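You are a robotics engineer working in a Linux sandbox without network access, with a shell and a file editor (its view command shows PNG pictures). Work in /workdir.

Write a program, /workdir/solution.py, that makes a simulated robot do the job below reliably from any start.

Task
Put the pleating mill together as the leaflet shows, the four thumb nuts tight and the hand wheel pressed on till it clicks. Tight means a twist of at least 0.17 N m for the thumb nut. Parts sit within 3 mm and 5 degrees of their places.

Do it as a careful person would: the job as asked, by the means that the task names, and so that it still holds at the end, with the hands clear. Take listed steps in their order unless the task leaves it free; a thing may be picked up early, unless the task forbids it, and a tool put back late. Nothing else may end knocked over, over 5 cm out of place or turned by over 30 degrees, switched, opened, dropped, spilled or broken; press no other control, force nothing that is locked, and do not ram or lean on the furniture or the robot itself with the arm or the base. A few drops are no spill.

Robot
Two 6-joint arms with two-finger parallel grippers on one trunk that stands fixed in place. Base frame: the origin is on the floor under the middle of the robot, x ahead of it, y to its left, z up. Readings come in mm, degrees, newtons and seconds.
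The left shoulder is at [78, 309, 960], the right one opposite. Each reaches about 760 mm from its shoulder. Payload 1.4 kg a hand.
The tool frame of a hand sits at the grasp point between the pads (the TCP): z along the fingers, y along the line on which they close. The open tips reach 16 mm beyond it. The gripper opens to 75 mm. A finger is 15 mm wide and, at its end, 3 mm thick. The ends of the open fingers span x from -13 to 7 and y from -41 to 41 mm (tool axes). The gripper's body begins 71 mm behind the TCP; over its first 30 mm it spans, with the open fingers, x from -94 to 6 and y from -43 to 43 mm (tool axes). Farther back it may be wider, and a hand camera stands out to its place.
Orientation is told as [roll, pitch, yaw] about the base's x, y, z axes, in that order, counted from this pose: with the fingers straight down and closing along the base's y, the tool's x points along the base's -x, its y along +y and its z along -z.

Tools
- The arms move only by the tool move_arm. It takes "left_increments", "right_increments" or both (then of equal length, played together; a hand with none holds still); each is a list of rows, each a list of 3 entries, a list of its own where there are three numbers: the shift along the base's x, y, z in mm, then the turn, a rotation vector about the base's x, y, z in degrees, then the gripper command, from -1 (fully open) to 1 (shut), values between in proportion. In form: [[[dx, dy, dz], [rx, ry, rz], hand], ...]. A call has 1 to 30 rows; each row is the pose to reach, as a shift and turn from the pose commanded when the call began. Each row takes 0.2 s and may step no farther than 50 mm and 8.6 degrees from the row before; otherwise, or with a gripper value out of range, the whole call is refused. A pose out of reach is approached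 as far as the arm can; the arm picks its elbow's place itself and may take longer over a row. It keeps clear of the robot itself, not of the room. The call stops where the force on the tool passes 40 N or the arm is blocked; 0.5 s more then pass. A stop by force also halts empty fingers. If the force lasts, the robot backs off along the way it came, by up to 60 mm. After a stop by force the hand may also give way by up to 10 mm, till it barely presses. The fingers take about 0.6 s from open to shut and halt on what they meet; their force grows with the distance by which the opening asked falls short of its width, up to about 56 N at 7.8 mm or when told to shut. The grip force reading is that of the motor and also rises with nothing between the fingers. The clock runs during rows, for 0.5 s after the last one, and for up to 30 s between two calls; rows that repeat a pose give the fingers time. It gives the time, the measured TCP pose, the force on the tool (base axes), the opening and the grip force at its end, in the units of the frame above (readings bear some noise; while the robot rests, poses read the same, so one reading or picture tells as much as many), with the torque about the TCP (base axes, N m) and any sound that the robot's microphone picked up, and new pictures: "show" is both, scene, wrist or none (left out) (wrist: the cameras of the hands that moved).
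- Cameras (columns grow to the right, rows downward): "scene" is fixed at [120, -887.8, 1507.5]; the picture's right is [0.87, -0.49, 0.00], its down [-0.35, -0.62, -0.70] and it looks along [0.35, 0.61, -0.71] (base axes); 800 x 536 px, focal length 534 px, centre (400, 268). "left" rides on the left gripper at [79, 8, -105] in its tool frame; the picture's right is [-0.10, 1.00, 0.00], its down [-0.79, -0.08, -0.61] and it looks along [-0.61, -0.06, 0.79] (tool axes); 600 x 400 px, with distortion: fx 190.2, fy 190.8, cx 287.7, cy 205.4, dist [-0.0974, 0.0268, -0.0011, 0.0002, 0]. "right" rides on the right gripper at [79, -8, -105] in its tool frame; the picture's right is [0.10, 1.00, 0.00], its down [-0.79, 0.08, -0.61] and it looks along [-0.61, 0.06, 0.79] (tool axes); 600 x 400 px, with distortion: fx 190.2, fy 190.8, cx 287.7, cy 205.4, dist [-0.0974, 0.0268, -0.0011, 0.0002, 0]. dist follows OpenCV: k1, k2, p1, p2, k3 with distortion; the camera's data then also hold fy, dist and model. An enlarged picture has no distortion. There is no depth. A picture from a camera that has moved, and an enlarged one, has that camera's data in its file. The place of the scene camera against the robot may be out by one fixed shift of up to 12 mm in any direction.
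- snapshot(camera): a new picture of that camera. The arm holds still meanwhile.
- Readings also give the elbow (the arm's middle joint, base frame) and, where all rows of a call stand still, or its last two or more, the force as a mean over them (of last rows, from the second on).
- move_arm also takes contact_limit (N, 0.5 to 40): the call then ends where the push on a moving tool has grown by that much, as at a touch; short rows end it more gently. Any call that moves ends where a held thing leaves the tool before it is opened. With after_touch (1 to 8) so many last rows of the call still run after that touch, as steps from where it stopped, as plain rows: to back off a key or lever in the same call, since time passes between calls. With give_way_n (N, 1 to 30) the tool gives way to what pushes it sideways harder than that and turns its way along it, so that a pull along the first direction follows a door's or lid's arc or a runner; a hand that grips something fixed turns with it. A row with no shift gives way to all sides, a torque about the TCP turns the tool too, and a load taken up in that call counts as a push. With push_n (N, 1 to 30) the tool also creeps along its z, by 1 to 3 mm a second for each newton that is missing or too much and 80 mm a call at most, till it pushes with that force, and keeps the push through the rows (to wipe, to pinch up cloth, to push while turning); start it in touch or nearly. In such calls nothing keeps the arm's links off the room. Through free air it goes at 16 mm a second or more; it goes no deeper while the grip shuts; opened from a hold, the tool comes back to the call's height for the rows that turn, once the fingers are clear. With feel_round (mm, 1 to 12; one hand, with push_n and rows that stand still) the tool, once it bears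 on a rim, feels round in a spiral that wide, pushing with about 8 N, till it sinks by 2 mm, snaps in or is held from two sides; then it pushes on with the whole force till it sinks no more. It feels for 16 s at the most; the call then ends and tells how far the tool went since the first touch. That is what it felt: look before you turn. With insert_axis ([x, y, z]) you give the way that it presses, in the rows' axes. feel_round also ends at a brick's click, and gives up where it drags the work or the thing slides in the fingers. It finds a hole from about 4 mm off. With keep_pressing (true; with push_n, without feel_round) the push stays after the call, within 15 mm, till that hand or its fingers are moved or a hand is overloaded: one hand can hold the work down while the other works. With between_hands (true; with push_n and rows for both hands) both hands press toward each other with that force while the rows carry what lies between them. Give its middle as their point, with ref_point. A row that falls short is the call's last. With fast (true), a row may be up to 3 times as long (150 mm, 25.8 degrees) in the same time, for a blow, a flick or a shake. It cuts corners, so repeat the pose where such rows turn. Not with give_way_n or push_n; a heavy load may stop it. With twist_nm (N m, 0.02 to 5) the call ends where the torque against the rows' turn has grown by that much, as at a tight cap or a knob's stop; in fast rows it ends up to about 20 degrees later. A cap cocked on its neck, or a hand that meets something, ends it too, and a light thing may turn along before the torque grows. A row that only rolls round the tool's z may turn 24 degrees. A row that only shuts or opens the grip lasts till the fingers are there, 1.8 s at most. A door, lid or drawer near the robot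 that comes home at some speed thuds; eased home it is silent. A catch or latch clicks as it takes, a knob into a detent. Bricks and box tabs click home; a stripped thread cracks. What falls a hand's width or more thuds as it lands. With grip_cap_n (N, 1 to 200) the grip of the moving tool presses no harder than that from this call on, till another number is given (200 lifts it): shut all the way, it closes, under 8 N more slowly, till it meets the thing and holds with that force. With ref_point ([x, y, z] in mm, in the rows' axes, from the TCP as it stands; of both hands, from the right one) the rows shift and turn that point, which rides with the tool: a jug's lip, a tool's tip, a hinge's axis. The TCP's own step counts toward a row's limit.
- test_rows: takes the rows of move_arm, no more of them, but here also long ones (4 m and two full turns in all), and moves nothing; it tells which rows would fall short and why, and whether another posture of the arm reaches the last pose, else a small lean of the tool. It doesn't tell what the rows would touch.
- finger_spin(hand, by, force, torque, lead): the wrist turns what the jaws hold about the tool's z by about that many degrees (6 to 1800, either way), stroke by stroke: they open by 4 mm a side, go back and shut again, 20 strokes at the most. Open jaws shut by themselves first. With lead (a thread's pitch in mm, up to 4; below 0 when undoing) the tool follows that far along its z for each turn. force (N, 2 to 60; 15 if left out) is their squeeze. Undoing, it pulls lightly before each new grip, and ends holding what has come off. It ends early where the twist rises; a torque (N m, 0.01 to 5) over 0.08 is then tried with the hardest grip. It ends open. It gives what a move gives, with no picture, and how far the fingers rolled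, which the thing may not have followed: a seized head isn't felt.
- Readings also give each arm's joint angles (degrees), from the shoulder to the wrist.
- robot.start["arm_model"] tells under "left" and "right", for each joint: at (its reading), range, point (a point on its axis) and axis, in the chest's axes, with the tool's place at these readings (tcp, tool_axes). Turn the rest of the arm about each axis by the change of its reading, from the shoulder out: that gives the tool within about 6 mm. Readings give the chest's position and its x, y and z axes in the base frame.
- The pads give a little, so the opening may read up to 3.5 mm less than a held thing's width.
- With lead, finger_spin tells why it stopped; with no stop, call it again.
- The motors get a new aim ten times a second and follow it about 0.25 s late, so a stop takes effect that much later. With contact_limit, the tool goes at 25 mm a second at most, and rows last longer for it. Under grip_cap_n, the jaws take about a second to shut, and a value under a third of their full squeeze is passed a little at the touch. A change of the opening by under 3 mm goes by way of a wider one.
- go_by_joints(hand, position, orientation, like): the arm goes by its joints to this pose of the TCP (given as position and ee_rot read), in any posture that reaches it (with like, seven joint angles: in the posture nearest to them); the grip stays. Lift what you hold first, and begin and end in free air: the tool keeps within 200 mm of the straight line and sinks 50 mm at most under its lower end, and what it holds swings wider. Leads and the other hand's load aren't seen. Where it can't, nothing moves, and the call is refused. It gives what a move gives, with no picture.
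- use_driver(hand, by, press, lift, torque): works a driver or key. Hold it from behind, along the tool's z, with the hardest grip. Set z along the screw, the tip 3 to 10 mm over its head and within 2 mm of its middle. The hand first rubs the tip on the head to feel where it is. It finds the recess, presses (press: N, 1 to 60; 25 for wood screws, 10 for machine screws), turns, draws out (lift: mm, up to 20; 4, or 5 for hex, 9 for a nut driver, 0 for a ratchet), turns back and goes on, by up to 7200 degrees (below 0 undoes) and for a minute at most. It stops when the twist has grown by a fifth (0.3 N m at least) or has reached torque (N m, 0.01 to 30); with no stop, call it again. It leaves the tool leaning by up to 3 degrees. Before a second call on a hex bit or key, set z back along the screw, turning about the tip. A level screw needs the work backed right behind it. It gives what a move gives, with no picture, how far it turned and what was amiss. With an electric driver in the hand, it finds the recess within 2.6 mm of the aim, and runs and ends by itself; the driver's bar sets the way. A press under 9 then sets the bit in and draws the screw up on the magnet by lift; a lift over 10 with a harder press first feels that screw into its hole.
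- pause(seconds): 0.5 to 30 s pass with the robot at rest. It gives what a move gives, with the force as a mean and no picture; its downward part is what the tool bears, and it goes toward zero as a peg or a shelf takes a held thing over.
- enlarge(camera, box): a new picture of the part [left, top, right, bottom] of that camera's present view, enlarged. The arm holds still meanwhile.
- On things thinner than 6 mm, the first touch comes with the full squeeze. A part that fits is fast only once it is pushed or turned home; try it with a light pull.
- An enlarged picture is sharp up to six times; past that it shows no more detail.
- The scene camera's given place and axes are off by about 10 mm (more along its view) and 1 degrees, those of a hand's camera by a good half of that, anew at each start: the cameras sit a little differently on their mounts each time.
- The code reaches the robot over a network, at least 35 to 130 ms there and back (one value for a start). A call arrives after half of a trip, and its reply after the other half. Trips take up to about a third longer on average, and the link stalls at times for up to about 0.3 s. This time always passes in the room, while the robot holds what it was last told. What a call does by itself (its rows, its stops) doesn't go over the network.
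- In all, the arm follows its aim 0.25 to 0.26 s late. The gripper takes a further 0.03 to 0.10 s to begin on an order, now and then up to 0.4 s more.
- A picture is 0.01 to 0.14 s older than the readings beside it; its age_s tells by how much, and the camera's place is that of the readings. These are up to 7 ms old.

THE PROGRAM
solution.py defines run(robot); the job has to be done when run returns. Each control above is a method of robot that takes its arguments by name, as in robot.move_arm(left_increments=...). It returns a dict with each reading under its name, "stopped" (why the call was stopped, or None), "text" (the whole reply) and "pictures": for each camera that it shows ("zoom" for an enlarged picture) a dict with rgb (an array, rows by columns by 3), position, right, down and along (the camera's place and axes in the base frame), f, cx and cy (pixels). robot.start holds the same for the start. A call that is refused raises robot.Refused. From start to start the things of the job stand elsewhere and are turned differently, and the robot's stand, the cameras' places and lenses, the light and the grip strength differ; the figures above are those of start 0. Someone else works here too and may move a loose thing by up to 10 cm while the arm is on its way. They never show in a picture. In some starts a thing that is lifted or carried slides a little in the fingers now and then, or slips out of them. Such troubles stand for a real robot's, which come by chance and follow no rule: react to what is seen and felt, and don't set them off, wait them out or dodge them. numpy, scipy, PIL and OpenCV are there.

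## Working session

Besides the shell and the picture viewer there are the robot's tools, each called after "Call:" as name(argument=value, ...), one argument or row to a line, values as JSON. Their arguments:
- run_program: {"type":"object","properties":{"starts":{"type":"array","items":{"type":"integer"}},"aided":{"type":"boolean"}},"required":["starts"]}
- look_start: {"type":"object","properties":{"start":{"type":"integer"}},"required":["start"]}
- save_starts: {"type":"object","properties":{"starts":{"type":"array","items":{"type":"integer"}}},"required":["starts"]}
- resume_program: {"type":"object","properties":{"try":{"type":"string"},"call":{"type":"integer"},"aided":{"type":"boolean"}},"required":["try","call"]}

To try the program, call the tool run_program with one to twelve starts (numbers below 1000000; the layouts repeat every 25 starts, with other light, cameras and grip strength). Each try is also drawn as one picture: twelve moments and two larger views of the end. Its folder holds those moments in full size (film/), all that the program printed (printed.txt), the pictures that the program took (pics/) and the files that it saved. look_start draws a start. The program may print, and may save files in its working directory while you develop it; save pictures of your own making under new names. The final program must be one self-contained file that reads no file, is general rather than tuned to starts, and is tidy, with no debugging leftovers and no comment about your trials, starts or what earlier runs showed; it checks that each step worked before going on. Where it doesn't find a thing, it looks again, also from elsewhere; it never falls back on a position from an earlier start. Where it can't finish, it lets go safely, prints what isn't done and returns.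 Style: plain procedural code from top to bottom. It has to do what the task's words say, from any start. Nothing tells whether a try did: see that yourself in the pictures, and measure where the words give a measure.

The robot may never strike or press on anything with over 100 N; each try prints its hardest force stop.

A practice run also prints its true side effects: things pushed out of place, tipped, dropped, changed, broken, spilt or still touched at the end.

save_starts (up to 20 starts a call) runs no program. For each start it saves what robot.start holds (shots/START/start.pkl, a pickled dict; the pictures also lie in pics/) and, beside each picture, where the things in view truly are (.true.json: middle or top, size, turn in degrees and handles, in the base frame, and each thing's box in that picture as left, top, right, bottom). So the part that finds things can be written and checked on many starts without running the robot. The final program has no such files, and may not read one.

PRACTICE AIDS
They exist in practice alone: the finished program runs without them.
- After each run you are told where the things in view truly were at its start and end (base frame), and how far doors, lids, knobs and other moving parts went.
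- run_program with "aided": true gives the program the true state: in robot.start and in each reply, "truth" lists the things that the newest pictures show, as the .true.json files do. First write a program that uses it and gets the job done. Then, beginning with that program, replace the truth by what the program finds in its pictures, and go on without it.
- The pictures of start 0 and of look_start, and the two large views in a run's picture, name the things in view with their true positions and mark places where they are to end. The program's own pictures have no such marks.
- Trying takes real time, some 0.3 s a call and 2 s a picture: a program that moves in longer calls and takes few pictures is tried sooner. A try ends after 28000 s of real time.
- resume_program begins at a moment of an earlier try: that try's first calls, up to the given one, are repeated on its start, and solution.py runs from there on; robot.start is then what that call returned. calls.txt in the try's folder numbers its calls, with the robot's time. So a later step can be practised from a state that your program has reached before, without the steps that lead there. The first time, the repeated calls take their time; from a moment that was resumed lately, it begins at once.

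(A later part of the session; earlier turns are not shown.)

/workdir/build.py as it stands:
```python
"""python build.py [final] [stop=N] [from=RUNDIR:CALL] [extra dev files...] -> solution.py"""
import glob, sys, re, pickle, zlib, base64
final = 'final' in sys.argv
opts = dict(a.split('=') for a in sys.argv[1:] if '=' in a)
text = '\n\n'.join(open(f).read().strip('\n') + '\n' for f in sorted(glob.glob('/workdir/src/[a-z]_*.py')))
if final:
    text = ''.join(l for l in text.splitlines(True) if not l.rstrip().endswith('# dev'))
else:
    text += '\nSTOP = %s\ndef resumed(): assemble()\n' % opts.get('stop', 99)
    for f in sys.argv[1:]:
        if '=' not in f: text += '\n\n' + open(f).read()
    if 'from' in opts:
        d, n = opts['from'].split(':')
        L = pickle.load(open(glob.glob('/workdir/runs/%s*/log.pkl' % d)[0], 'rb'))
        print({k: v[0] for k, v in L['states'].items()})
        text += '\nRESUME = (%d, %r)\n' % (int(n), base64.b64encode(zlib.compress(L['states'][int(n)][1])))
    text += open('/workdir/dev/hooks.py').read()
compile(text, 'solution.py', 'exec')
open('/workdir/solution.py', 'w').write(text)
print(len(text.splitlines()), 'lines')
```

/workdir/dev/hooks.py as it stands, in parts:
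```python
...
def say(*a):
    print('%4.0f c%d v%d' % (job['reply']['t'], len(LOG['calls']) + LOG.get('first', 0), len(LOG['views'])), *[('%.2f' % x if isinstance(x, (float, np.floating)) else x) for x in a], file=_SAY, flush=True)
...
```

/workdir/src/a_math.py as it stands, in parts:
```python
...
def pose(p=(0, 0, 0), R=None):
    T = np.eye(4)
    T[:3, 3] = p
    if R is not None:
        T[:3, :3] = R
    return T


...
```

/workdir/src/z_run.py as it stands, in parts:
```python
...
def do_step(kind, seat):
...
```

```bash
cd /workdir && cat src/h_planning.py
```

```text
# ---------------------------------------------------------------- keeping clear of things

MAP_CORNER, MAP_SIZE = np.array([120, -850]), np.array([760, 1450])
MARGINS = (1.5, 3, 5, 8, 12)
CRUISE = TABLE + 72
ROBOT_STAND = box_corners([100, -430, 0], [160, 430, 862])


def surface_points(hulls, gap):
    points = []
    for corners in hulls:
        for a, b, c in corners[ConvexHull(corners).simplices]:
            n = int(3 * max(norm(b - a), norm(c - a), norm(c - b)) / gap) + 1
            shares = grid(np.arange(n + 1), np.arange(n + 1)) / n
            points.append(a + shares[shares.sum(1) < 1.001] @ [b - a, c - a])
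    points = np.vstack([np.vstack(hulls)] + points)
    return points[np.unique(np.floor(points / gap), axis=0, return_index=True)[1]]


def hand_points(hand, opening):
    """Points all over the hand in the tool's frame; the fourth number picks the margin that each one needs."""
    if 'skin' not in arms[hand]:
        hulls = FINGERS[1]['hulls']
        finger = np.vstack([hulls[0], surface_points(hulls[:1], 4), surface_points(hulls[1:], 7)])
        palm = np.vstack([PALMS[hand]['corners'], surface_points(PALMS[hand]['hulls'], 9)])
        arms[hand]['skin'] = np.c_[finger, finger[:, 2] < -22], palm[palm[:, 2] > -140]
    finger, palm = arms[hand]['skin']
    finger = finger + [0, opening / 2, 0, 0]
    return np.vstack([finger, finger * [1, -1, 1, 1], np.c_[palm, np.full(len(palm), 2)]])


def load_points(hand):
    """The same for the hand as it is now, with what it holds."""
    points, held = hand_points(hand, opening_of(hand)), arms[hand]['held']
    if held is not None:
        part = apply(held['grip'], surface_points(SHAPES[held['kind']]['hulls'], 6))
        points = np.vstack([points, np.c_[part, np.zeros(len(part))]])
    return points


def height_maps(things):
    """For each margin, how high a point has to be over each place to keep that far from the things."""
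    ground = np.zeros(MAP_SIZE, np.float32)
    hulls = [ROBOT_STAND] + [apply(T, corners) for shape, T in solids(things) for corners in shape['hulls']]
    for points in sorted(hulls, key=lambda points: points[:, 2].max()):
        cells = np.round((points[:, :2] - MAP_CORNER)[:, ::-1] * 8).astype(np.int32)
        cv2.fillConvexPoly(ground, cv2.convexHull(cells), float(points[:, 2].max()), shift=3)
    discs = [cv2.getStructuringElement(cv2.MORPH_ELLIPSE, (2 * int(margin) + 1,) * 2) for margin in MARGINS]
    return np.array([cv2.dilate(ground, disc) + margin for disc, margin in zip(discs, MARGINS)])


def headroom(poses, points, maps, levels=(0,), floor=TABLE + 2.4):
    """For each level of margins and each pose, how far the points could sink; below 0 they are too near to something."""
    poses, rooms = np.float32(poses).reshape(-1, 4, 4), []
    xyz, classes = np.float32(np.c_[points[:, :3], np.ones(len(points))].T), points[:, 3].astype(np.int32)
    for first in range(0, max(len(poses), 1), 300):
        x, y, z = (poses[first:first + 300, axis] @ xyz for axis in range(3))
        cells = (np.clip(x - MAP_CORNER[0] + 0.5, 0, MAP_SIZE[0] - 1).astype(np.int32) * MAP_SIZE[1]
                 + np.clip(y - MAP_CORNER[1] + 0.5, 0, MAP_SIZE[1] - 1).astype(np.int32))
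        over_floor = (z - floor - 1.5 * classes).min(1)
        rooms.append([np.minimum((z - maps.ravel()[cells + np.minimum(classes + level, 4) * MAP_SIZE.prod()]).min(1), over_floor)
                      for level in levels])
    return np.concatenate(rooms, 1)


def raised(hand, T, height):
    """The pose T that much higher, tilted outward if the arm would not reach it otherwise."""
    wanted, angle = min(room_to_move(hand, T), 12), np.radians(bearing(hand, T[:3, 3]))
    poses = np.array([pose(T[:3, 3] + [0, 0, height], turn([tilt * np.sin(angle), -tilt * np.cos(angle), 0]) @ T[:3, :3])
                      for tilt in range(20)])
    return poses[np.argmax(np.minimum(room_to_move(hand, poses), wanted))]


def swing(hand, A, B):
    """Rows from A to B along which each joint turns evenly."""
    a, b = joints_for(hand, A)[0], joints_for(hand, B)[0]
    way = [chain(hand, a + (b - a) * share)[0] for share in np.linspace(0, 1, 13)]
    count = int(12 * np.max(np.divide([distance(*pair) for pair in zip(way[:-1], way[1:])], [44, 7.8]))) + 1
    return [chain(hand, a + (b - a) * share)[0] for share in eased(count, 4 if count > 2 else 2)]


def travel(hand, goal, opening=None):
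    """Goes up, over everything and down to the goal; the other arm gets out of the way first."""
    other = HANDS[hand == 'right']
    if not arms[other].get('parked', True):
        park(other)
    arms[hand].update(parked=False, told=None)
    start, maps = tool_pose(hand), height_maps(others_than())
    opening = arms[hand]['opening'] if opening is None else opening
    points = np.vstack([load_points(hand), hand_points(hand, opening)])
    floor = CRUISE if distance(start, goal)[0] > 70 else TABLE + 15
    lifts = np.maximum(-headroom([start, goal], points, maps, (3,), floor)[0], 0)
    for _ in range(12):
        A, B = raised(hand, start, lifts[0]), raised(hand, goal, lifts[1])
        over = swing(hand, A, B)
        rooms = headroom(over, points, maps, (3,), floor - 12)[0]
        if rooms.min() > -1:
            break
        share = (rooms.argmin() + 0.5) / len(over)
        lifts += (3 - rooms.min()) * np.minimum(2 * np.array([1 - share, share]), 1)
    up = straight(start, A) if lifts[0] > 1 else []
    down = straight(B, goal) if lifts[1] > 1 else []
    return follow(hand, up + over + down, [arms[hand]['opening']] * len(up) + [opening] * len(over + down))


def park(hand):
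    travel(hand, pose([330, 400 * SIDE[hand], 960], tool_turn(10 * SIDE[hand], 5)))
    arms[hand]['parked'] = True


# ---------------------------------------------------------------- choosing grasps
# A part is gripped by one of its boxes: middle, half sizes, and the axes along which the fingers may close.
# A box without depth stands for the side of a cylinder.

GRIP_BOXES = {
    'cheek': [((x, 0, 29), (13.8, 9, 29), 'yz') for x in (-21.2, 21.2)] + [((x, 0, 52), (13.8, 9, 6), 'x') for x in (-21.2, 21.2)],
    'steel roller': [((0, 0, 0), (12.7, 30, 0), 'x')],
    'brass roller': [((0, 0, 0), (12.7, 30, 0), 'x')],
    'feed block': [((0, 0, 18), (27.8, 29, 18), 'xyz')],
    'side guide': [((0, 0, 8), (23, 6, 8), 'xyz')],
    'tray': [((0, 0, 11), (20.5, 27.5, 10.5), 'y'), ((0, 0, 11), (25, 23, 10.5), 'x')],
    'pressure bar': [((0, 0, 6), (35, 9, 6), 'xyz')],
    'spring': [((0, 0, 10), (0, 7.5, 10), 'y'), ((0, 0, 10), (5, 5, 10), 'z')],
    'top plate': [((0, 0, 14), (0, 7.5, 10), 'y')],
    'thumb nut': [((0, 0, 10.5), (0, 11.6, 5.5), 'y'), ((0, 0, 8), (5, 5, 8), 'z')],
    'hand wheel': [((0, 0, 0), (20.3, 9, 0), 'x'), ((0, 0, 0), (14, 9, 14), 'y')],
}
HALF_TURNS = [np.eye(4), pose(R=rz(180))]
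ROLLS = [pose(R=ry(angle)) for angle in span(36, 6)]
SPINS = [pose(R=rz(angle)) for angle in range(0, 360, 10)]
SYMMETRIES = {'spring': SPINS, 'thumb nut': SPINS, 'steel roller': ROLLS, 'hand wheel': ROLLS,
              'brass roller': [A @ B for A in HALF_TURNS for B in ROLLS]}
ENTRIES = {  # heights over its seat: where a part first meets the mill, where it may be let go, where it is safely guided
    'cheek': (102, 0, 20), 'steel roller': (39, 15, 20), 'brass roller': (16, 7.5, 11), 'feed block': (46, 5, 15), 'side guide': (10, 0, 5),
    'tray': (6, 25, 0), 'pressure bar': (44, 0, 15), 'spring': (32, 0, 22), 'top plate': (12, 0, 5), 'thumb nut': (8.3, 0, 0),
    'hand wheel': (11, 0, 0)}
GRASPS = {}


def penetrates(shape, points, depth=0.0):
    """For each set of points, whether one of them lies in the shape."""
    result = np.zeros(len(points), bool)
    low, high = shape['corners'].min(0) - 2, shape['corners'].max(0) + 2
    row, column = np.nonzero(np.all((points > low) & (points < high), -1))
    for planes in shape['solids']:
        result[row[(points[row, column] @ planes[:, :3].T + planes[:, 3]).max(1) < -depth]] = True
    return result


def box_grasps(middle, half, axis, up):
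    """Tool poses that close on the box along this axis from above, and what speaks against each."""
    y = np.eye(3)[axis]
    frame = pose(middle, np.c_[np.cross(y, up), y, up])
    a, width, b = np.abs(frame[:3, :3].T @ half) * [1, 2, 1]
    face = grid(np.linspace(-a, a, int(a) + 1), [0], np.linspace(-b, b, int(b * (1 if a else 2)) + 1))
    choices = grid(span(a + 3, 6 if a > 8 else 3), np.arange(max(-b - 9, b - 26) + 1.5, b - 3, 2.5), span(48, 4), [0, 180])
    poses = np.array([pose([u, 0, w], tool_turn(0, tilt) @ rz(flip)) @ pose([0, 0, -16]) for u, w, tilt, flip in choices])
    x, _, z = np.einsum('nji,npj->inp', poses[:, :3, :3], face - poses[:, None, :3, 3])
    touch = (x > -7.5) & (x < 6) & (np.abs(z) < 16)
    count = np.maximum(touch.sum(1), 1)
    mid_x, mid_z = (x * touch).sum(1) / count, (z * touch).sum(1) / count
    spread = np.sqrt((touch * ((x - mid_x[:, None]) ** 2 + (z - mid_z[:, None]) ** 2)).sum(1) / count)
    depth = np.minimum(16 - mid_z, 1.3 * np.minimum(6 - mid_x, mid_x + 7.5))
    keep = (spread > 1.6) & (depth > 2.4) & (choices[:, 2] * np.cos(np.radians(choices[:, 3])) > -38)
    return frame @ poses[keep], np.full(keep.sum(), width), 10 / spread[keep] + 14 / depth[keep] + max(width - 60, 0) / 2 + 1.5 * (axis == 0 and 0 < b < 10)


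def grasps_of(kind, up=(0, 0, 1)):
    """All grasps on a part whose axis up points upward, as tool poses in its frame, widths and costs."""
    key, shape = (kind, tuple(up)), SHAPES[kind]
    if key not in GRASPS:
        found = [box_grasps(middle, np.array(half), 'xyz'.index(axis), np.array(up, float))
                 for middle, half, axes in GRIP_BOXES[kind] for axis in axes if not up['xyz'.index(axis)]]
        poses, widths, costs = (np.concatenate(column) for column in zip(*found))
        if kind == 'top plate':
            poses, widths, costs = np.concatenate([spin @ poses for spin in SPINS[:18]]), np.tile(widths, 18), np.tile(costs, 18)
        lever = poses[:, :3, 3] + 8 * poses[:, :3, 2] - shape['corners'].mean(0)
        costs = costs + 0.04 * norm(np.cross(lever, up))
        lowest = ((poses[:, :3, :3] @ FINGERS[1]['hulls'][0].T + poses[:, :3, 3:]).transpose(0, 2, 1) @ up).min(1)
        costs[lowest < (shape['corners'] @ up).min() + 2.5] = np.inf
        keep = np.zeros(len(poses), bool)
        for width in np.unique(widths):
            points, rows = hand_points('right', width + 3.5), np.flatnonzero((widths == width) & np.isfinite(costs))
            points = np.c_[points[points[:, 2] > -75, :3], np.ones(np.sum(points[:, 2] > -75))]
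            for some in np.array_split(rows, len(rows) // 500 + 1):
                keep[some] = ~penetrates(shape, (poses[some, :3] @ points.T).transpose(0, 2, 1), -1.2)
        GRASPS[key] = poses[keep], widths[keep], costs[keep]
    return GRASPS[key]


def tilt_of(T):
    return np.degrees(np.arccos(np.clip(-T[..., 2, 2], -1, 1)))


def reach_costs(hand, poses, rise=0.0):
    """What speaks against each tool pose as far as the arm goes; with rise it has to move well there and that much higher."""
    room = room_to_move(hand, poses)
    if rise:
        room = np.minimum(room, room_to_move(hand, poses + pose([0, 0, rise]) - np.eye(4))) - 4
    tilt = tilt_of(poses)
    cost = 0.025 * tilt + (0.01 if rise else 0.004) * np.maximum(tilt - 26, 0) ** 2 + 0.008 * np.maximum(26 - room, 0) ** 2
    return np.where((room >= 0) & (tilt < 56), cost + 1.5 * np.abs(poses[..., 2, 1]), np.inf)


def crowding_costs(hand, poses, widths, maps, gaps):
    """What speaks against each tool pose as far as the things around go, and the opening that suits there."""
    costs, openings = np.full(len(poses), np.inf), np.zeros(len(poses))
    for width in np.unique(widths):
        for gap, penalty in gaps:
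            rows, opening = np.flatnonzero((widths == width) & (costs > penalty)), min(width + 2 * gap, FULL_OPENING)
            free = headroom(poses[rows], hand_points(hand, opening), maps, (0, 1, 2)) >= 0
            cost = penalty + np.array([np.inf, 3, 1, 0])[free.sum(0)]
            openings[rows] = np.where(cost < costs[rows], opening, openings[rows])
            costs[rows] = np.minimum(cost, costs[rows])
    return costs, openings


def best_grasp(hand, grasps, sites, limit=np.inf):
    """The cheapest grasp that works at every site. A site offers several part poses, each at a cost of its own.

    Gives the cost, the grasp, its width, and for each site the tool's pose and opening."""
    poses, widths, costs = grasps
    tools = [site['tools'] if 'tools' in site else np.array(site['poses'])[:, None] @ poses for site in sites]
    tables = [reach_costs(hand, tool, site['rise']) + site['costs'] for tool, site in zip(tools, sites)]
    for T in sites[0].get('shunned', ()):
        tables[0] += 4 * (norm((tools[0] - T)[..., :3, 3]) + 50 * norm((tools[0] - T)[..., :3, 2]) < 16)
    openings = [np.full(table.shape, np.nan) for table in tables]
    while True:
        choices, totals = [table.argmin(0) for table in tables], costs + sum(table.min(0) for table in tables)
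        order = np.argsort(totals)[:150]
        order = order[totals[order] < limit]
        if not len(order):
            return None
        k = order[0]
        if not any(np.isnan(opening[choice[k], k]) for opening, choice in zip(openings, choices)):
            return {'cost': totals[k], 'hand': hand, 'grasp': poses[k], 'width': widths[k],
                    'tools': [tool[choice[k], k] for tool, choice in zip(tools, choices)],
                    'openings': [opening[choice[k], k] for opening, choice in zip(openings, choices)]}
        for site, tool, table, opening, choice in zip(sites, tools, tables, openings, choices):
            some = order[np.isnan(opening[choice[order], order]) & np.isfinite(sum(table.min(0)[order] for table in tables))]
            extra, opening[choice[some], some] = crowding_costs(hand, tool[choice[some], some], widths[some], site['maps'], site['gaps'])
            table[choice[some], some] += extra


def cheapest(plans):
    return min([plan for plan in plans if plan], key=lambda plan: plan['cost'], default=None)


def pick_site(thing):
    poses = [thing['T'] @ same for same in SYMMETRIES.get(thing['kind'], HALF_TURNS)]
    return {'poses': poses, 'costs': 0, 'rise': 0, 'maps': height_maps(others_than(thing)), 'gaps': ((10, 0), (5, 1)),
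            'shunned': thing.get('shunned', [])}


def runs_back(good):
    """For each entry of a ring, how many good ones follow it backward without a gap, itself counted."""
    return np.cumprod([np.roll(good, k, 0) for k in range(len(good))], 0).sum(0)


def seat_site(hand, kind, seat):
    """The seat, and for parts that find the last of the way by themselves also places above it.

    A nut is best put on so that a long clockwise stroke can follow, and the wheel with the camera facing it."""
    entry, drop, _ = ENTRIES[kind]
    heights, sames = np.arange(0, drop + 1, 2.5), SYMMETRIES.get(kind, HALF_TURNS)
    poses = np.array([shifted(job['mill'] @ seat @ same, [0, 0, height]) for height in heights for same in sames])
    costs = np.repeat(0.3 * heights, len(sames))[:, None]
    if kind == 'thumb nut':
        good = room_to_move(hand, poses[:, None] @ grasps_of(kind)[0]) > 8
        strokes = runs_back(good)
        costs = np.where(strokes > 4, 60 / np.maximum(strokes, 1) + 200 / np.maximum(strokes.max(0), 1) - 13, np.inf)
    if kind == 'hand wheel':
        costs = costs + 30 * (grasps_of(kind)[0][:, 1, 0] > -0.3) - 8
    return {'poses': poses, 'costs': costs, 'rise': entry + 10, 'maps': height_maps(others_than()), 'gaps': ((4, 0), (2.5, 0.7))}


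def free_places(thing, hands):
    """Open places on the table that both of the hands reach with ease."""
    radius = norm(SHAPES[thing['kind']]['corners'][:, :2]).max()
    room = cv2.distanceTransform(np.uint8(height_maps(others_than(thing))[0] < TABLE), cv2.DIST_L2, 5)
    places = grid(np.arange(315 + radius, 560, 8), np.arange(-560, 240, 8.0))
    room = room[tuple((places - MAP_CORNER).astype(int).T)] - radius
    far = np.max([norm(places - arm_axis(hand)[:2]) for hand in hands], 0)
    merit, chosen = np.where(room > 10, np.minimum(room, 50) - 0.3 * np.maximum(np.abs(far - 420) - 50, 0), -np.inf), []
    while len(chosen) < 5 and np.isfinite(merit.max()):
        chosen.append(places[merit.argmax()])
        merit[norm(places - chosen[-1]) < 45] = -np.inf
    return chosen


def stage_site(thing, hand, final):
    """Places to put the part down, each at the cost of taking it up from there with the final grasp."""
    poses = np.array([pose([x, y, TABLE], rz(yaw)) for x, y in free_places(thing, {hand, final['hand']}) for yaw in range(0, 360, 15)])
    site = pick_site(thing)
    tools = poses @ final['grasp']
    costs = reach_costs(final['hand'], tools) + crowding_costs(final['hand'], tools, np.full(len(tools), final['width']), site['maps'], site['gaps'])[0]
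    period = (KINDS[thing['kind']][2] or 15) // 15
    costs = np.repeat(costs.reshape(-1, 24 // period, period).min(1)[:, None], 24 // period, 1).ravel()
    return dict(site, shunned=[], poses=poses[np.isfinite(costs)], costs=costs[np.isfinite(costs), None], gaps=((6, 0), (3, 1)))


def askew_site(thing, grasps):
    """Picks in which the pads meet the part at a slant and turn it their way as they close."""
    site = pick_site(thing)
    tools = (np.array(site['poses'])[:, None] @ grasps[0])[:, None]
    slants = grid(span(45, 15) if KINDS[thing['kind']][2] else [0], span(20, 10))
    pads, level = tools[..., :3, 3] + 8 * tools[..., :3, 2], np.cross(tools[..., :3, 1], [0, 0, 1])
    turns = slants[:, 0, None, None] * np.array([0, 0, 1]) + slants[:, 1, None, None] * level
    R = Rotation.from_rotvec(turns.reshape(-1, 3), degrees=True).as_matrix().reshape(*turns.shape, 3) @ tools[..., :3, :3]
    tools = np.repeat(tools, len(slants), 1)
    tools[..., :3, :3], tools[..., :3, 3] = R, pads - 8 * R[..., 2]
    return dict(site, tools=tools.reshape(-1, *tools.shape[2:]), costs=np.tile(2 + np.abs(slants) @ [0.04, 0.12], len(tools))[:, None],
                maps=height_maps(others_than()), gaps=((11, 0), (18, 0.2), (28, 0.4), (6, 1)))


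def relay_plan(hand, thing, final, limit, askew):
    """Brings the part to where the final grasp can take it."""
    grasps = grasps_of(thing['kind'])
    if norm(thing['T'][:2, 3] - arm_axis(hand)[:2]) > 740:
        return None
    if askew:
        grasps = [column[(tilt_of(grasps[0]) > 20) & (grasps[0][:, 2, 0] < 0)] for column in grasps]
    site = askew_site(thing, grasps) if askew else pick_site(thing)
    tools = site['tools'] if askew else np.array(site['poses'])[:, None] @ grasps[0]
    keep, stage = np.isfinite(reach_costs(hand, tools).min(0)), stage_site(thing, hand, final)
    if not keep.any() or not len(stage['poses']):
        return None
    return best_grasp(hand, [column[keep] for column in grasps], [dict(site, tools=tools[:, keep]), stage], limit)


def plan_step(kind, seat):
    """The best way to get a part of this kind toward its seat: straight there, or first to a better place on the table."""
    grasps, sites = grasps_of(kind), {hand: seat_site(hand, kind, seat) for hand in HANDS}
    final = cheapest(best_grasp(hand, grasps, [sites[hand]]) for hand in HANDS)
    if final is None:
        return None
    best, limit = None, np.inf
    things = sorted(things_of(kind, 'loose'), key=lambda thing: norm(thing['T'][:2, 3] - arm_axis(final['hand'])[:2]))
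    for thing in things:
        for hand in HANDS:
            plan = best_grasp(hand, grasps, [pick_site(thing), sites[hand]], limit)
            if plan:
                best, limit = dict(plan, thing=thing, direct=True), plan['cost']
    for askew, least in ((False, 5), (True, 10)):
        for thing in things:
            for hand in HANDS:
                extra = final['cost'] - 2 + 6 * thing.get('relays', 0)
                plan = relay_plan(hand, thing, final, limit - extra, askew) if limit - extra > least else None
                if plan:
                    best, limit = dict(plan, thing=thing, direct=False, askew=askew), plan['cost'] + extra
    return best
```

```bash
cd /workdir && cat src/i_handling.py src/j_fastening.py src/z_run.py; cat dev/hooks.py
```

```text
# ---------------------------------------------------------------- picking up and putting down

WEIGHTS = {'steel roller': 3.0, 'brass roller': 3.3, 'cheek': 1.4, 'pressure bar': 1.0, 'top plate': 1.0, 'feed block': 0.7}


UP = np.array([0, 0, 1.0])


def miss_of(hand, T, out=UP):
    """How far the tool, or the underside of what it holds, is aside of the line along out on which it would be with the tool at T."""
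    held, points = arms[hand]['held'], np.zeros((1, 3))
    if held is not None:
        corners = SHAPES[held['kind']]['corners']
        points = apply(held['grip'], corners * [0.7, 0.7, 0])
    return norm(np.cross(apply(tool_pose(hand), points) - apply(T, points), out)).max()


def come_down(hand, T, tolerance, out=UP):
    """Comes to T from above and always from the same side, so that friction and play act alike each time.

    The joints stick and slip, so it tries till the readings are near enough."""
    above = shifted(raised(hand, T, 7), out * [7, 7, 0])
    above = chain(hand, joints_for(hand, above)[0] + np.array([0.55, 0, 0, 0, 0.5, 0.5]) * out[2])[0]
    for attempt in range(6):
        path = straight(aimed_pose(hand), above) + [between(above, T, share) for share in [0, *eased(3, 2)]]
        stopped, along = follow(hand, path, trust=1 / (attempt + 1.3)), (tool_pose(hand) - T)[:3, 3] @ out
        say('  down', (tool_pose(hand) - T)[:3, 3], miss_of(hand, T, out))  # dev
        if stopped or miss_of(hand, T, out) < tolerance * (1 + 0.15 * attempt) and abs(along) < max(1.8 + 0.3 * attempt, tolerance / 2):
            break
    arms[hand]['told'] = None
    return stopped


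def sink(hand, height, pace, **options):
    """Goes straight down from there till the tool is at this height."""
    T = aimed_pose(hand)
    return move(hand, [shifted(T, [0, 0, height - T[2, 3]])], pace, trust=0, **options)


def let_arm_rest(hand):
    if room_to_move(hand, tool_pose(hand)) < 45:
        wait(0.7)


def forget(thing):
    say('forget', thing['kind'], thing['T'][:3, 3])  # dev
    job['things'] = [other for other in job['things'] if other is not thing]


def recheck(view, thing, reach):
    """Brings a loose part's pose up to date, or forgets the part if it is gone. Gives how far it lay from where it was expected."""
    others, before = solids(others_than(thing)), thing['T']
    if share_in_sight(view, SHAPES[thing['kind']], before, others) < 0.5:
        return 0
    T, score = search_near(view, thing['kind'], before, others, reach)
    say('recheck', thing['kind'], offset(before, T), score, np.array(job['why']))  # dev
    if score < 0.27:
        forget(thing)
        return np.inf
    thing['T'] = T
    return norm(corners_of(thing) - apply(before, SHAPES[thing['kind']]['corners'])).max()


def is_clear(hand, T, opening, things):
    return room_to_move(hand, T) > -3 and headroom(T, hand_points(hand, opening), height_maps(things), floor=TABLE)[0, 0] > -1


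def way_out(T):
    """The steepest direction along the pads."""
    return unit(np.array([0, 0, 1]) - T[2, 1] * T[:3, 1])


def is_holding(hand):
    return arms[hand]['held'] is not None and -5 < opening_of(hand) - arms[hand]['held']['width'] < 4


def held_solid(hand):
    held = arms[hand]['held']
    return SHAPES[held['kind']], tool_pose(hand) @ held['grip']


def fit_held(hand, views, wide):
    """Finds how the part sits between the pads; gives the share of its edges that were seen where they should be."""
    held, tool = arms[hand]['held'], views[0]['tool']
    shape, T, others = SHAPES[held['kind']], tool @ held['grip'], solids(others_than())
    R = np.kron(np.eye(2), held['grip'][:3, :3])
    stiffness = R.T @ np.diag(1 / np.square([3, 0.4, 3, 1, 5, 1] if wide else [0.7, 0.2, 0.7, 0.3, 1, 0.3])) @ R
    if wide:
        poses = [tool @ pose([0, 0, 6], ry(angle)) @ pose([0, 0, -6]) @ held['grip'] for angle in span(wide, 3)]
        moves = grid(span(wide, 1.0), [0], span(wide, 1.0)) @ tool[:3, :3].T
        T, _ = best_match(views[0], shape, poses, moves, others, slack=3)
    T, share, _ = fit_shape(views, shape, T, stiffness, others, (7, 6, 5, 4, 3, 2.5, 2, 2), tool @ held['grip'])
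    say('held', offset(inv(held['grip']), inv(T) @ tool), share)  # dev
    if share > 0.25:
        held['grip'] = inv(tool) @ T
    return share


def look_at_held(hand):
    shape, T = held_solid(hand)
    return look_at(hand, arms[hand]['held']['kind'], T, 8)


def pick(plan):
    """Takes up the part as planned. Gives False where things are not as expected, so that it is planned anew."""
    hand, thing, opening = plan['hand'], plan['thing'], plan['openings'][0]
    relative = inv(thing['T']) @ plan['tools'][0]
    if travel(hand, raised(hand, plan['tools'][0], 50), opening):
        return False
    let_arm_rest(hand)
    view = look_at(hand, thing['kind'], thing['T'], 40)
    if recheck(view, thing, 12) > 14:
        return False
    for other in others_than(thing):
        if other['state'] == 'loose' and norm(other['T'][:2, 3] - thing['T'][:2, 3]) < 70:
            recheck(view, other, 12)
    T = thing['T'] @ relative
    if not is_clear(hand, T, opening, others_than(thing)):
        return False
    near = shifted(T, 10 * way_out(T))
    above = inv(thing['T']) @ raised(hand, near, max(corners_of(thing)[:, 2].max() + 19 - near[2, 3], 1))
    near = inv(thing['T']) @ near
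    if come_down(hand, thing['T'] @ above, 9) or recheck(look_at(hand, thing['kind'], thing['T']), thing, 4) > 6:
        return False
    if miss_of(hand, thing['T'] @ above) > 0.9 and come_down(hand, thing['T'] @ above, 0.9):
        return False
    T = thing['T'] @ relative
    stopped = move(hand, [thing['T'] @ near, T], 6)
    say('at grasp', offset(T, tool_pose(hand)), job['reply'][hand + '_force'])  # dev
    if not stopped:
        set_opening(hand, plan['width'] - (4 if thing['kind'] == 'tray' else 11))
        grip = inv(plan['grasp']) if plan.get('askew') else inv(tool_pose(hand)) @ T @ inv(plan['grasp'])
        grip = pose(grip[:3, 3] * [1, 0, 1] + inv(plan['grasp'])[:3, 3] * [0, 1, 0], plan['grasp'][:3, :3].T)
        arms[hand]['held'] = thing
        thing.update(state='held', grip=grip, width=plan['width'])
        say('shut', opening_of(hand), job['reply'][hand + '_grasp_force'])  # dev
    if stopped or not is_holding(hand):
        let_go(hand, opening, 'loose')
        return False
    T, weight = tool_pose(hand), np.array([0, 0, -WEIGHTS.get(thing['kind'], 0.0)])
    follow(hand, [T] + straight(T, raised(hand, T, 28), 9), load=(weight, apply(grip, SHAPES[thing['kind']]['corners'].mean(0))))
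    say('lifted', (tool_pose(hand) - T)[:3, 3])  # dev
    return is_holding(hand) and fit_held(hand, [look_at_held(hand)], 4) > 0.25


def let_go(hand, opening, state):
    """Opens the fingers and takes them up and away."""
    thing, T = arms[hand]['held'], tool_pose(hand)
    if thing is not None:
        thing.update(T=T @ thing['grip'], state=state)
    arms[hand]['held'] = None
    follow(hand, [T] * 3, [arms[hand]['opening'], opening, opening], load=NO_LOAD)
    say('opened', (tool_pose(hand) - T)[:3, 3])  # dev
    T = shifted(T, 12 * way_out(T))
    move(hand, [T, raised(hand, T, 25)], step=12)


def put_down(hand, T, opening):
    """Sets the held part down on the table in the pose T."""
    held = arms[hand]['held']
    if travel(hand, raised(hand, T @ inv(held['grip']), 30)) or not is_holding(hand):
        return False
    fit_held(hand, [look_at_held(hand)], 4)
    goal = T @ inv(held['grip'])
    come_down(hand, shifted(goal, [0, 0, 6]), 9)
    sink(hand, goal[2, 3], 2.5)
    say('put', offset(goal, tool_pose(hand)))  # dev
    let_go(hand, opening, 'loose')
    held.update(T=pose([*held['T'][:2, 3], T[2, 3]], T[:3, :3]), relays=held.get('relays', 0) + 1)
    return True


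# ---------------------------------------------------------------- putting parts into the mill

def mill_parts():
    return [(SHAPES[thing['kind']], thing['seat']) for thing in job['things'] if thing['state'] == 'placed']


def fit_mill(views, mill, others):
    """The mill's pose as it appears in these views, of which the last shows all of it, and how well it fits."""
    whole = joined([(SHAPES['base'], np.eye(4))] + mill_parts())
    for reach, step, slack in ((4, 1.0, 2), (12, 1.5, 3)):
        T, _ = best_match(views[-1], whole, [mill], grid(span(reach, step), span(reach, step), span(reach / 2, 2)), others, slack)
        T, share, _ = fit_shape(views[-1:], whole, T, [3, 3, 3, 0.6, 0.6, 0.6], others, (6, 5, 4, 3, 2, 2))
        if share > 0.35:
            break
    before = T  # dev
    others = others + [(shape, T @ seat) for shape, seat in mill_parts()]
    T, fine, count = fit_shape(views, SHAPES['base'], T, [0.5, 0.5, 0.5, 0.2, 0.2, 0.2], others, (4, 3, 2.5, 2, 2))
    say('mill', offset(mill, T), share, offset(before, T)[:3], fine, count)  # dev
    return T if share > 0.25 else mill


def look_at_mill(hand, mill):
    return look(hand, apply(mill, SHAPES['base']['corners']), 0)


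def sight(hand, mill, slip):
    """Looks at the held part and the mill together; gives the mill's pose as it appears from here."""
    shape, T = held_solid(hand)
    corners = apply(T, shape['corners'])
    views = [look(hand, np.vstack([corners, corners - [0, 0, 15]]), 10), look_at_mill(hand, mill)]
    if fit_held(hand, views[:1], slip) < 0.3 and not slip:
        fit_held(hand, views[:1], 6)
    return fit_mill(views, mill, [held_solid(hand)])


def approach(hand, place):
    """Carries the held part to this place in the mill's frame; gives the mill's pose as it appears there, or None."""
    if travel(hand, job['mill'] @ place @ inv(arms[hand]['held']['grip'])) or not is_holding(hand):
        return None
    let_arm_rest(hand)
    return sight(hand, job['mill'], 4)


def line_up(hand, place, mill, out=UP):
    """Brings the held part to this place in the mill's frame, by sight."""
    held = arms[hand]['held']
    for _ in range(3):
        if come_down(hand, mill @ place @ inv(held['grip']), 9, out) or not is_holding(hand):
            return None
        mill = sight(hand, mill, 0)
        goal = mill @ place @ inv(held['grip'])
        say('line up', offset(mill @ place, tool_pose(hand) @ held['grip']), miss_of(hand, goal, out))  # dev
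        if miss_of(hand, goal, out) < 4:
            break
    if miss_of(hand, goal, out) > 0.9:
        come_down(hand, goal, 0.8, out)
    return mill


def lower(hand, seat, height, pace):
    """Lowers the held part to this height over its seat, unless something holds it up; gives the height that it has come to."""
    grip, start = arms[hand]['held']['grip'], aimed_pose(hand)[2, 3]
    level = (seat @ inv(grip))[2, 3]
    for z in np.linspace(start, level + height, int(abs(start - level - height) / 36) + 2)[1:]:
        stopped = sink(hand, z, pace)
        say('lower', z - level, offset(seat, tool_pose(hand) @ grip), job['reply'][hand + '_force'])  # dev
        if stopped or tool_pose(hand)[2, 3] > z + 9:
            break
    return tool_pose(hand)[2, 3] - level


def rock_down(hand, seat, height):
    """Rocks the held part a little while pushing it down; gives the height that it has come to."""
    grip, (weight, point), T = arms[hand]['held']['grip'], arms[hand]['load'], tool_pose(hand)
    part = T @ grip
    leans = [2.5 * np.array([np.cos(angle), np.sin(angle), 0]) for angle in np.radians(np.arange(0, 720, 60))] + [np.zeros(3)] * 2
    follow(hand, [pose(part[:3, 3] + [0, 0, z], turn(lean) @ part[:3, :3]) @ inv(grip)
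                  for lean, z in zip(leans, np.linspace(0, seat[2, 3] + height - part[2, 3], len(leans)))], load=(weight + [0, 0, 2], point))
    follow(hand, [tool_pose(hand)] * 2, load=(weight, point))
    say('rocked', offset(seat, tool_pose(hand) @ grip))  # dev
    return (tool_pose(hand) @ grip)[2, 3] - seat[2, 3]


def place_in_mill(hand, thing, seat, mill):
    """Looks how a part that was let go lies against its seat; gives the mill's pose, the offset and how well the picture bears that out."""
    kind, shape = thing['kind'], SHAPES[thing['kind']]
    views = [look_at(hand, kind, mill @ seat), look_at_mill(hand, mill)]
    mill = fit_mill(views, mill, [(shape, mill @ seat)])
    others = [(SHAPES['base'], mill)] + [(other, mill @ place) for other, place in mill_parts()]
    out = np.array([0, -1, 0]) if kind == 'hand wheel' else UP
    T, _ = best_match(views[0], shape, [mill @ seat], np.outer(np.arange(-2, ENTRIES[kind][0] + 3, 0.7), mill[:3, :3] @ out), others, 3)
    T, share, count = fit_shape(views[:1], shape, T, [*0.3 + 2.7 * np.abs(out), 0.5, 0.5, 0.3], others, (6, 5, 4, 3, 2, 2))
    say('SITS', kind, offset(mill @ seat, T), share, count)  # dev
    return mill, offset(mill @ seat, T), share


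def insert(hand, seat, drop, opening):
    """Lowers the held part into its seat, and lets go drop above it."""
    held = arms[hand]['held']
    entry, _, guided = ENTRIES[held['kind']]
    over = shifted(seat, [0, 0, max(entry, drop) + 3])
    mill = approach(hand, shifted(over, [0, 0, 7]))
    for attempt in range(8):
        mill = mill if mill is None else line_up(hand, over, mill)
        if mill is None:
            return False
        height = max(entry - 9, drop - 1.5)
        reached = lower(hand, mill @ seat, height, 2.2)
        if reached < entry - 3.5 and height > drop - 1.5:
            reached = lower(hand, mill @ seat, drop - 1.5, 6)
        if max(drop + 4, guided) < reached < entry - 3.5:
            reached = rock_down(hand, mill @ seat, drop - 1.5)
        if reached < max(drop + 4, guided):
            let_go(hand, opening, 'held')
            place_in_mill(hand, held, seat, mill)
            held.update(seat=seat, T=job['mill'] @ seat, state='placed')
            return True
    return False
# ---------------------------------------------------------------- the nuts and the wheel
# The arms do not reach every post with the fingers upright, so the leaning hand swings round the nut's axis.

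NUT_TRAVEL, NUT_PITCH, NUT_OPENING, TIGHT = 6.6, 1.25, 37.0, 0.17


def stroke_of(hand, nut, grasp):
    """The longest stroke that the hand can make round the nut: the grasp in its middle, and how far it goes to either side."""
    tools = np.array([nut @ pose(R=rz(yaw)) @ grasp for yaw in range(0, 360, 4)])
    clear = headroom(tools - pose([0, 0, NUT_TRAVEL]) + np.eye(4), hand_points(hand, NUT_OPENING), height_maps(others_than()))[0] > -2
    strokes = runs_back(clear & (room_to_move(hand, tools) > 8))
    half = 2.0 * (strokes.max() - 1)
    return pose(R=rz(4 * strokes.argmax() - half)) @ grasp, half


def swing_round(hand, nut, grasp, yaw, pace=7.8, sink=0, **options):
    """Swings the hand round the nut's axis till the grasp is turned by yaw."""
    start = yaw_of(aimed_pose(hand) @ inv(grasp))
    path = [shifted(nut, [0, 0, -sink]) @ pose(R=rz(start + (yaw - start) * share)) @ grasp
            for share in eased(int(abs(yaw - start) / pace) + 1, 3 if pace < 8 else 4)]
    return follow(hand, path, fast=pace > 8, **options)


def twist_of(hand):
    return job['reply'][hand + '_wrist_torque'][2]


def start_nut(hand, seat):
    """Sets the held nut on the tip of its post and gives it a first stroke. Gives the mill's pose as it appears, or None."""
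    held = arms[hand]['held']
    tip = shifted(seat, [0, 0, NUT_TRAVEL])
    mill = approach(hand, shifted(tip, [0, 0, 12]))
    for attempt in range(8):
        mill = mill if mill is None else line_up(hand, shifted(tip, [0, 0, 5]), mill)
        if mill is None:
            return None
        lower(hand, mill @ tip, -4.5, 2.2)
        mill = sight(hand, mill, 0)
        miss = offset(mill @ tip, tool_pose(hand) @ held['grip'])
        say('ON', miss)  # dev
        if norm(miss[:2]) < 1.3 and miss[2] < 1.5:
            nut = pose((mill @ tip)[:3, 3])
            grasp, half = stroke_of(hand, nut, inv(nut) @ mill @ tip @ inv(held['grip']))
            swing_round(hand, nut, grasp, -half, sink=5, trust=0)
            follow(hand, [nut @ pose(R=rz(-half)) @ grasp] * 2)
            return mill
    return None


def screw_down(hand, thing, seat, grasp, mill):
    """Turns the nut stroke by stroke till it is down and takes twice the twist that counts as tight."""
    nut, height, unseen = pose((mill @ seat)[:3, 3]), NUT_TRAVEL, 0
    grasp, half = stroke_of(hand, shifted(nut, [0, 0, height]), grasp)
    advance = NUT_PITCH * half / 180
    say('stroke', half)  # dev
    for stroke in range(int((NUT_TRAVEL + 4) / max(advance, 0.15))):
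        pace = 7.8 if stroke < 2 else 15
        set_opening(hand, NUT_OPENING)
        arms[hand]['told'] = None
        swing_round(hand, shifted(nut, [0, 0, height]), grasp, half, pace)
        if stroke < 2 or stroke % 4 == 1 or unseen or height < 0:
            mill, miss, share = place_in_mill(hand, thing, seat, mill)
            unseen = (unseen + 1) * (share < 0.18)
            nut, height = pose((mill @ seat)[:3, 3]), height if unseen else miss[2]
        if unseen > 1:
            return False
        place = shifted(nut, [0, 0, height]) @ pose(R=rz(half)) @ grasp
        say('ready', offset(place, tool_pose(hand)))  # dev
        follow(hand, [place] * 2, trust=0)
        set_opening(hand, 12)
        stopped = swing_round(hand, shifted(nut, [0, 0, height]), grasp, -half, pace, sink=2, trust=0, twist_nm=2 * TIGHT)
        say('turned', height, yaw_of(tool_pose(hand) @ inv(grasp)), job['reply'][hand + '_wrist_torque'], job['reply'][hand + '_grasp_force'])  # dev
        height -= advance * (half - yaw_of(tool_pose(hand) @ inv(grasp))) / (2 * half)
        if stopped and height < 1.5:
            job['stops'] = job.get('stops', 0) + 1
            if job['stops'] > 2:
                return True
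    return False


def put_nut_on(hand, seat, grasp):
    thing = arms[hand]['held']
    mill = start_nut(hand, seat)
    if mill is None:
        return False
    arms[hand]['held'] = None
    done = screw_down(hand, thing, seat, grasp, mill)
    let_go(hand, NUT_OPENING, 'loose')
    place_in_mill(hand, thing, seat, mill)  # dev
    thing.update(seat=seat, T=job['mill'] @ seat, state='placed')
    return done


def press_wheel_on(hand, seat, opening):
    """Slides the held wheel onto the stub and presses harder and harder till it clicks."""
    held, entry, out = arms[hand]['held'], ENTRIES['hand wheel'][0], -job['mill'][:3, 1]
    mill = approach(hand, shifted(seat, [0, -entry - 12, 7]))
    for aside in ([0, 0], [0, 0], [0, 1.2], [0, -1.2], [1.2, 0], [-1.2, 0], [0, 2.2], [0, -2.2]):
        mill = mill if mill is None else line_up(hand, shifted(seat, [aside[0], -entry - 4, aside[1]]), mill, out)
        if mill is None:
            return False
        move(hand, [shifted(aimed_pose(hand), -out * (entry + 4))], 2.2, trust=0)
        mill = sight(hand, mill, 0)
        miss = offset(mill @ seat, tool_pose(hand) @ held['grip'])
        say('WHEEL', miss, job['reply'][hand + '_force'])  # dev
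        if miss[1] > 3 - entry and norm(miss[::2]) < 1.6:
            break
    else:
        return False
    job['heard'] = ''
    goal = shifted(tool_pose(hand), out * miss[1])
    for force in range(2, 31, 2):
        follow(hand, [goal] * 2, trust=0, load=(force * out, held['grip'][:3, 3]))
        say('press', force, offset(mill @ seat, tool_pose(hand) @ held['grip']), job['reply'][hand + '_force'], job['reply'][hand + '_wrist_torque'], job['heard'])  # dev
        if 'click' in job['heard']:
            break
    for rest in np.linspace(force, 0, 4)[1:]:
        follow(hand, [goal], trust=0, load=(rest * out, held['grip'][:3, 3]))
    let_go(hand, opening, 'held')
    place_in_mill(hand, held, seat, mill)
    held.update(seat=seat, T=job['mill'] @ seat, state='placed')
    return 'click' in job['heard']
# ---------------------------------------------------------------- the job

STEPS = ([('cheek', (0, y, 0)) for y in (43, -43)] + [('steel roller', (0, 0, 23.7)), ('brass roller', (0, 0, 49.1)), ('feed block', (-44, 0, 0))]
         + [('side guide', (-44, y, 36)) for y in (23, -23)] + [('tray', (46.5, 0, 0))] + [('pressure bar', (0, y, 58)) for y in (43, -43)]
         + [('spring', (x, y, 70)) for x, y in POSTS] + [('top plate', (0, 0, 90))] + [('thumb nut', (x, y, 93.8)) for x, y in POSTS]
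         + [('hand wheel', (0, -66, 23.7))])


def look_at_fingers(hand):
    lens = arms[hand]['lens']
    return enlarged(hand, np.array([-0.62, -0.29, 0.62, 0.54]) * lens['f'] + [lens['cx'], lens['cy']] * 2)


def get_ready():
    """Finds how the cameras sit, where the mill stands and how the arms err."""
    job.update(sightings=[], things=[])
    for hand, T in (('left', pose([330, 400, 960], tool_turn(10, 5))), ('right', pose([420, -110, 990], tool_turn(8, 15)))):
        views = [look_at_fingers(hand)]
        move(hand, [T], opening=22)
        error, share = fit_camera_mount(views + [look_at_fingers(hand)])
        say('mount', hand, error, share)  # dev
        arms[hand]['mount error'] = arms[hand]['errors'][10:16] = error
    set_opening('right', FULL_OPENING)
    view = look_wide('right')
    T, share = find_base(view, red_places(view), span(42, 6))
    say('base', T[:3, 3], turn_of(T), share)  # dev
    job['mill'] = pose([T[0, 3], T[1, 3], BASE_TOP], rz(yaw_of(T)))
    note_sighting(view, T)
    calibrate_arm('right', 5)
    park('right')
    calibrate_arm('left', 5)
    arms['left']['parked'] = False
    job['things'] = [{'kind': 'base', 'T': job['mill'], 'state': 'fixed'}]
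    say('mill', job['mill'][:3, 3], yaw_of(job['mill']), arms['right']['errors'], arms['left']['errors'], job['misses'].std(0))  # dev


def do_step(kind, seat):
    for attempt in range(6):
        if not things_of(kind, 'loose'):
            survey()
        plan = plan_step(kind, seat)
        if plan is None:
            return False
        hand = plan['hand']
        say('PLAN', kind, hand, plan['direct'], plan['cost'], plan['width'], plan['grasp'][:3, 3], [(T[:3, 3], round(tilt_of(T)), round(room_to_move(hand, T))) for T in plan['tools']], plan['openings'])  # dev
        if not pick(plan):
            if arms[hand]['held'] is not None:
                return False
            plan['thing']['shunned'] = plan['thing'].get('shunned', []) + [plan['tools'][0]]
            continue
        T = plan['tools'][1] @ inv(plan['grasp'])
        if not plan['direct']:
            if not put_down(hand, T, plan['openings'][1]):
                return False
            continue
        T = inv(job['mill']) @ T
        plan['thing']['grip'] = plan['thing']['grip'] @ pose(R=T[:3, :3].T)
        if kind == 'thumb nut':
            return put_nut_on(hand, seat, pose(R=T[:3, :3]) @ plan['grasp'])
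        if kind == 'hand wheel':
            return press_wheel_on(hand, seat, plan['openings'][1])
        return insert(hand, seat, T[2, 3] - seat[2, 3], plan['openings'][1])
    return False


def assemble():
    for kind, p in STEPS[job['done']:]:
        mark(kind)  # dev
        if job['done'] >= STOP: return  # dev
        if not do_step(kind, pose(p)):
            print('Not done:', kind)
            return
        job['done'] += 1


def run(robot):
    start_arms(robot)
    get_ready()
    survey()
    job['done'] = 0
    assemble()


# ---- development hooks
import pickle, time, traceback, copy, base64, zlib
np.set_printoptions(precision=2, suppress=True, linewidth=200)
LOG = {'views': [], 'states': {}, 'calls': []}
_T0 = time.time()
_SAY = open('say.txt', 'w')
def say(*a):
    print('%4.0f c%d v%d' % (job['reply']['t'], len(LOG['calls']) + LOG.get('first', 0), len(LOG['views'])), *[('%.2f' % x if isinstance(x, (float, np.floating)) else x) for x in a], file=_SAY, flush=True)
def _slim(x):
    if isinstance(x, dict): return {k: _slim(v) for k, v in x.items() if k not in ('robot', 'last', 'pictures', 'tone', 'hsv', 'strength', 'hand', 'text', 'truth', 'arm_model') and not (k == 'rgb' and 'dist' not in x)}
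    if isinstance(x, list): return [_slim(v) for v in x]
    return copy.deepcopy(x)
def mark(name):
    n = len(LOG['calls']) + LOG.get('first', 0)
    slim = {h: dict({k: v for k, v in a.items() if k != 'skin'}, lens=dict(a['lens'], rgb=np.zeros((400, 600, 0), 'u1'))) for h, a in arms.items()}
    LOG['states'][n] = (name, pickle.dumps((slim, {k: (_slim(v) if k == 'reply' else v) for k, v in job.items() if k not in ('robot', 'last')})))
    say('MARK', name)
    pickle.dump(LOG, open('log.pkl', 'wb'))
class _Robot:
    def __init__(self, robot):
        self._r, self.start, self.Refused = robot, robot.start, robot.Refused
    def __getattr__(self, name):
        def call(**k):
            reply = getattr(self._r, name)(**k)
            LOG['calls'].append((name, dict(k), _slim(reply), reply.get('text')))
            if name != 'enlarge' and (reply.get('stopped') or reply.get('heard')): say('!!', name, reply.get('stopped'), reply.get('heard'))
            return reply
        return call
_enlarged = enlarged
def enlarged(hand, box):
    v = _enlarged(hand, box)
    m = {k: v[k] for k in ('T', 'f', 'cx', 'cy', 'by', 'joints', 'opening', 'tool')}
    m.update(t=job['reply']['t'], n=len(LOG['views']), truth=job['last'].get('truth'), drift=v['drift'], things=copy.deepcopy(job.get('things', [])), held=copy.deepcopy(arms[hand]['held']), mill=job.get('mill'), fits=[])
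    LOG['views'].append(m); v['n'] = m['n']
    return v
_fit_shape = fit_shape
def fit_shape(views, shape, T, *a, **k):
    r = _fit_shape(views, shape, T, *a, **k)
    name = [n for n, s in SHAPES.items() if s is shape]
    for v in views:
        if name and 'n' in v: LOG['views'][v['n']]['fits'].append((name[0], r[0], r[1], T))
    return r
_run = run
def run(robot):
    robot = _Robot(robot)
    try:
        if 'RESUME' in globals():
            a, j = pickle.loads(zlib.decompress(base64.b64decode(RESUME[1])))
            arms.update(a); job.update(j); job['robot'] = robot; LOG['first'] = RESUME[0]
            resumed()
        else:
            _run(robot)
    except Exception:
        traceback.print_exc(); traceback.print_exc(file=_SAY)
    LOG.update(arms=arms, job={k: v for k, v in job.items() if k not in ('robot', 'reply', 'last')})
    pickle.dump(LOG, open('log.pkl', 'wb'))
    print('wall %.0f cpu %.0f views %d' % (time.time() - _T0, time.process_time(), len(LOG['views'])))
    _SAY.close()
```

```bash
cd /workdir && ls dev runs | head -120 && cat > dev/x_w.py <<'EOF'
def resumed():
    say('RESULT', do_step('hand wheel', pose((0, -66, 23.7))))
EOF
python build.py from=022_start29:484 dev/x_w.py
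```

```text
dev:
base0.py
basefit.pkl
basefit2.pkl
dv.py
fitbase.py
geo1.py
geo2.py
geo3.py
geo4.py
geo5.py
hooks.py
kin0.py
kin5.pkl
kinfit.py
kinfit2.py
lib0.py
meas0.py
mont.py
mounts.pkl
plot.py
show.py
survey.pkl
t_a.py
t_base.py
t_det.py
t_edge.py
t_fingers.py
t_kin3.py
t_kin4.py
t_kin5.py
t_kin6.py
t_plan.py
t_slip.py
t_stiff.py
t_stiff2.py
t_stiff3.py
t_stroke.py
trk.py
true_mill.pkl
x_a.py
x_b.py
x_c.py
x_calib.py
x_k.py
x_load.py
x_raw.py
x_repeat.py
x_settle.py

runs:
001_start0
003_start0
004_start0
005_start0
006_start0
006_start1
006_start10
006_start11
006_start2
006_start3
006_start4
006_start5
006_start6
006_start7
006_start8
006_start9
007_start1
007_start11
007_start4
007_start9
008_start1
009_start1
010_start1
010_start10
010_start4
010_start7
011_start4
012_start25
012_start26
012_start27
012_start28
012_start29
012_start30
012_start31
012_start32
012_start33
012_start34
012_start35
012_start36
013_start36
014_start36
015_start27
016_start27
017_start27
018_start27
019_start27
020_start27
021_start27
022_start26
022_start28
022_start29
022_start36
023_start29
024_start29
025_start29
026_start29
{69: 'cheek', 97: 'cheek', 130: 'steel roller', 161: 'brass roller', 185: 'feed block', 211: 'side guide', 242: 'side guide', 266: 'tray', 314: 'pressure bar', 342: 'pressure bar', 371: 'spring', 397: 'spring', 453: 'spring', 484: 'spring'}
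2021 lines
```

Call:
resume_program(
  try="022_start29",
  call=484,
)

```text
start 29: the program ran to its end; ended at 916 s after 65 calls; force stops 0; side effects: none; picture: runs/027_start29/film.png
truly, at the start (base frame, mm): steel roller middle [559.0, -219.0, 743.0], turned 6.0 degrees; brass roller middle [616.0, -211.0, 745.0], turned 1.0 degrees; slotted cheek middle [430.0, 259.0, 749.0], turned -82.0 degrees; pressure bar middle [433.0, 182.0, 726.0], turned 129.0 degrees; side guide middle [487.0, 322.0, 728.0], turned -118.0 degrees; slotted cheek middle [360.0, 14.0, 749.0], turned 106.0 degrees; pressure bar middle [610.0, 137.0, 726.0], turned 160.0 degrees; side guide middle [536.0, 205.0, 728.0], turned 15.0 degrees; feed block middle [596.0, 384.0, 738.0], turned 58.0 degrees; catch tray middle [644.0, -71.0, 731.0], turned 102.0 degrees; top plate middle [397.0, -276.0, 732.0], turned -177.0 degrees; die spring middle [436.0, 413.0, 730.0], turned -149.0 degrees; die spring middle [473.0, -93.0, 730.0], turned 159.0 degrees; die spring middle [708.0, 136.0, 730.0], turned -22.0 degrees; die spring middle [603.0, 205.0, 730.0], turned 70.0 degrees; hand wheel middle [496.0, -212.0, 747.0], turned 112.0 degrees
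truly, at the end (base frame, mm): steel roller middle [505.0, 11.0, 756.0], turned 0.0 degrees; brass roller middle [505.0, 18.0, 782.0], turned -180.0 degrees; slotted cheek middle [506.0, -24.0, 761.0], turned -90.0 degrees; pressure bar middle [505.0, 63.0, 795.0], turned 90.0 degrees; side guide middle [461.0, 43.0, 776.0], turned -90.0 degrees; slotted cheek middle [505.0, 63.0, 761.0], turned 90.0 degrees; pressure bar middle [505.0, -24.0, 795.0], turned 90.0 degrees; side guide middle [461.0, -3.0, 776.0], turned 90.0 degrees; feed block middle [461.0, 20.0, 750.0], turned 90.0 degrees; catch tray middle [558.0, 19.0, 746.0], turned 90.0 degrees; top plate middle [397.0, -276.0, 732.0], turned -177.0 degrees; die spring middle [531.0, 62.0, 811.0], turned -80.0 degrees; die spring middle [532.0, -23.0, 811.0], turned 123.0 degrees; die spring middle [708.0, 136.0, 730.0], turned -22.0 degrees; die spring middle [493.0, 61.0, 809.0], turned 96.0 degrees; hand wheel middle [493.0, -106.0, 741.0], turned 44.0 degrees
wall 173 cpu 10 views 19
```

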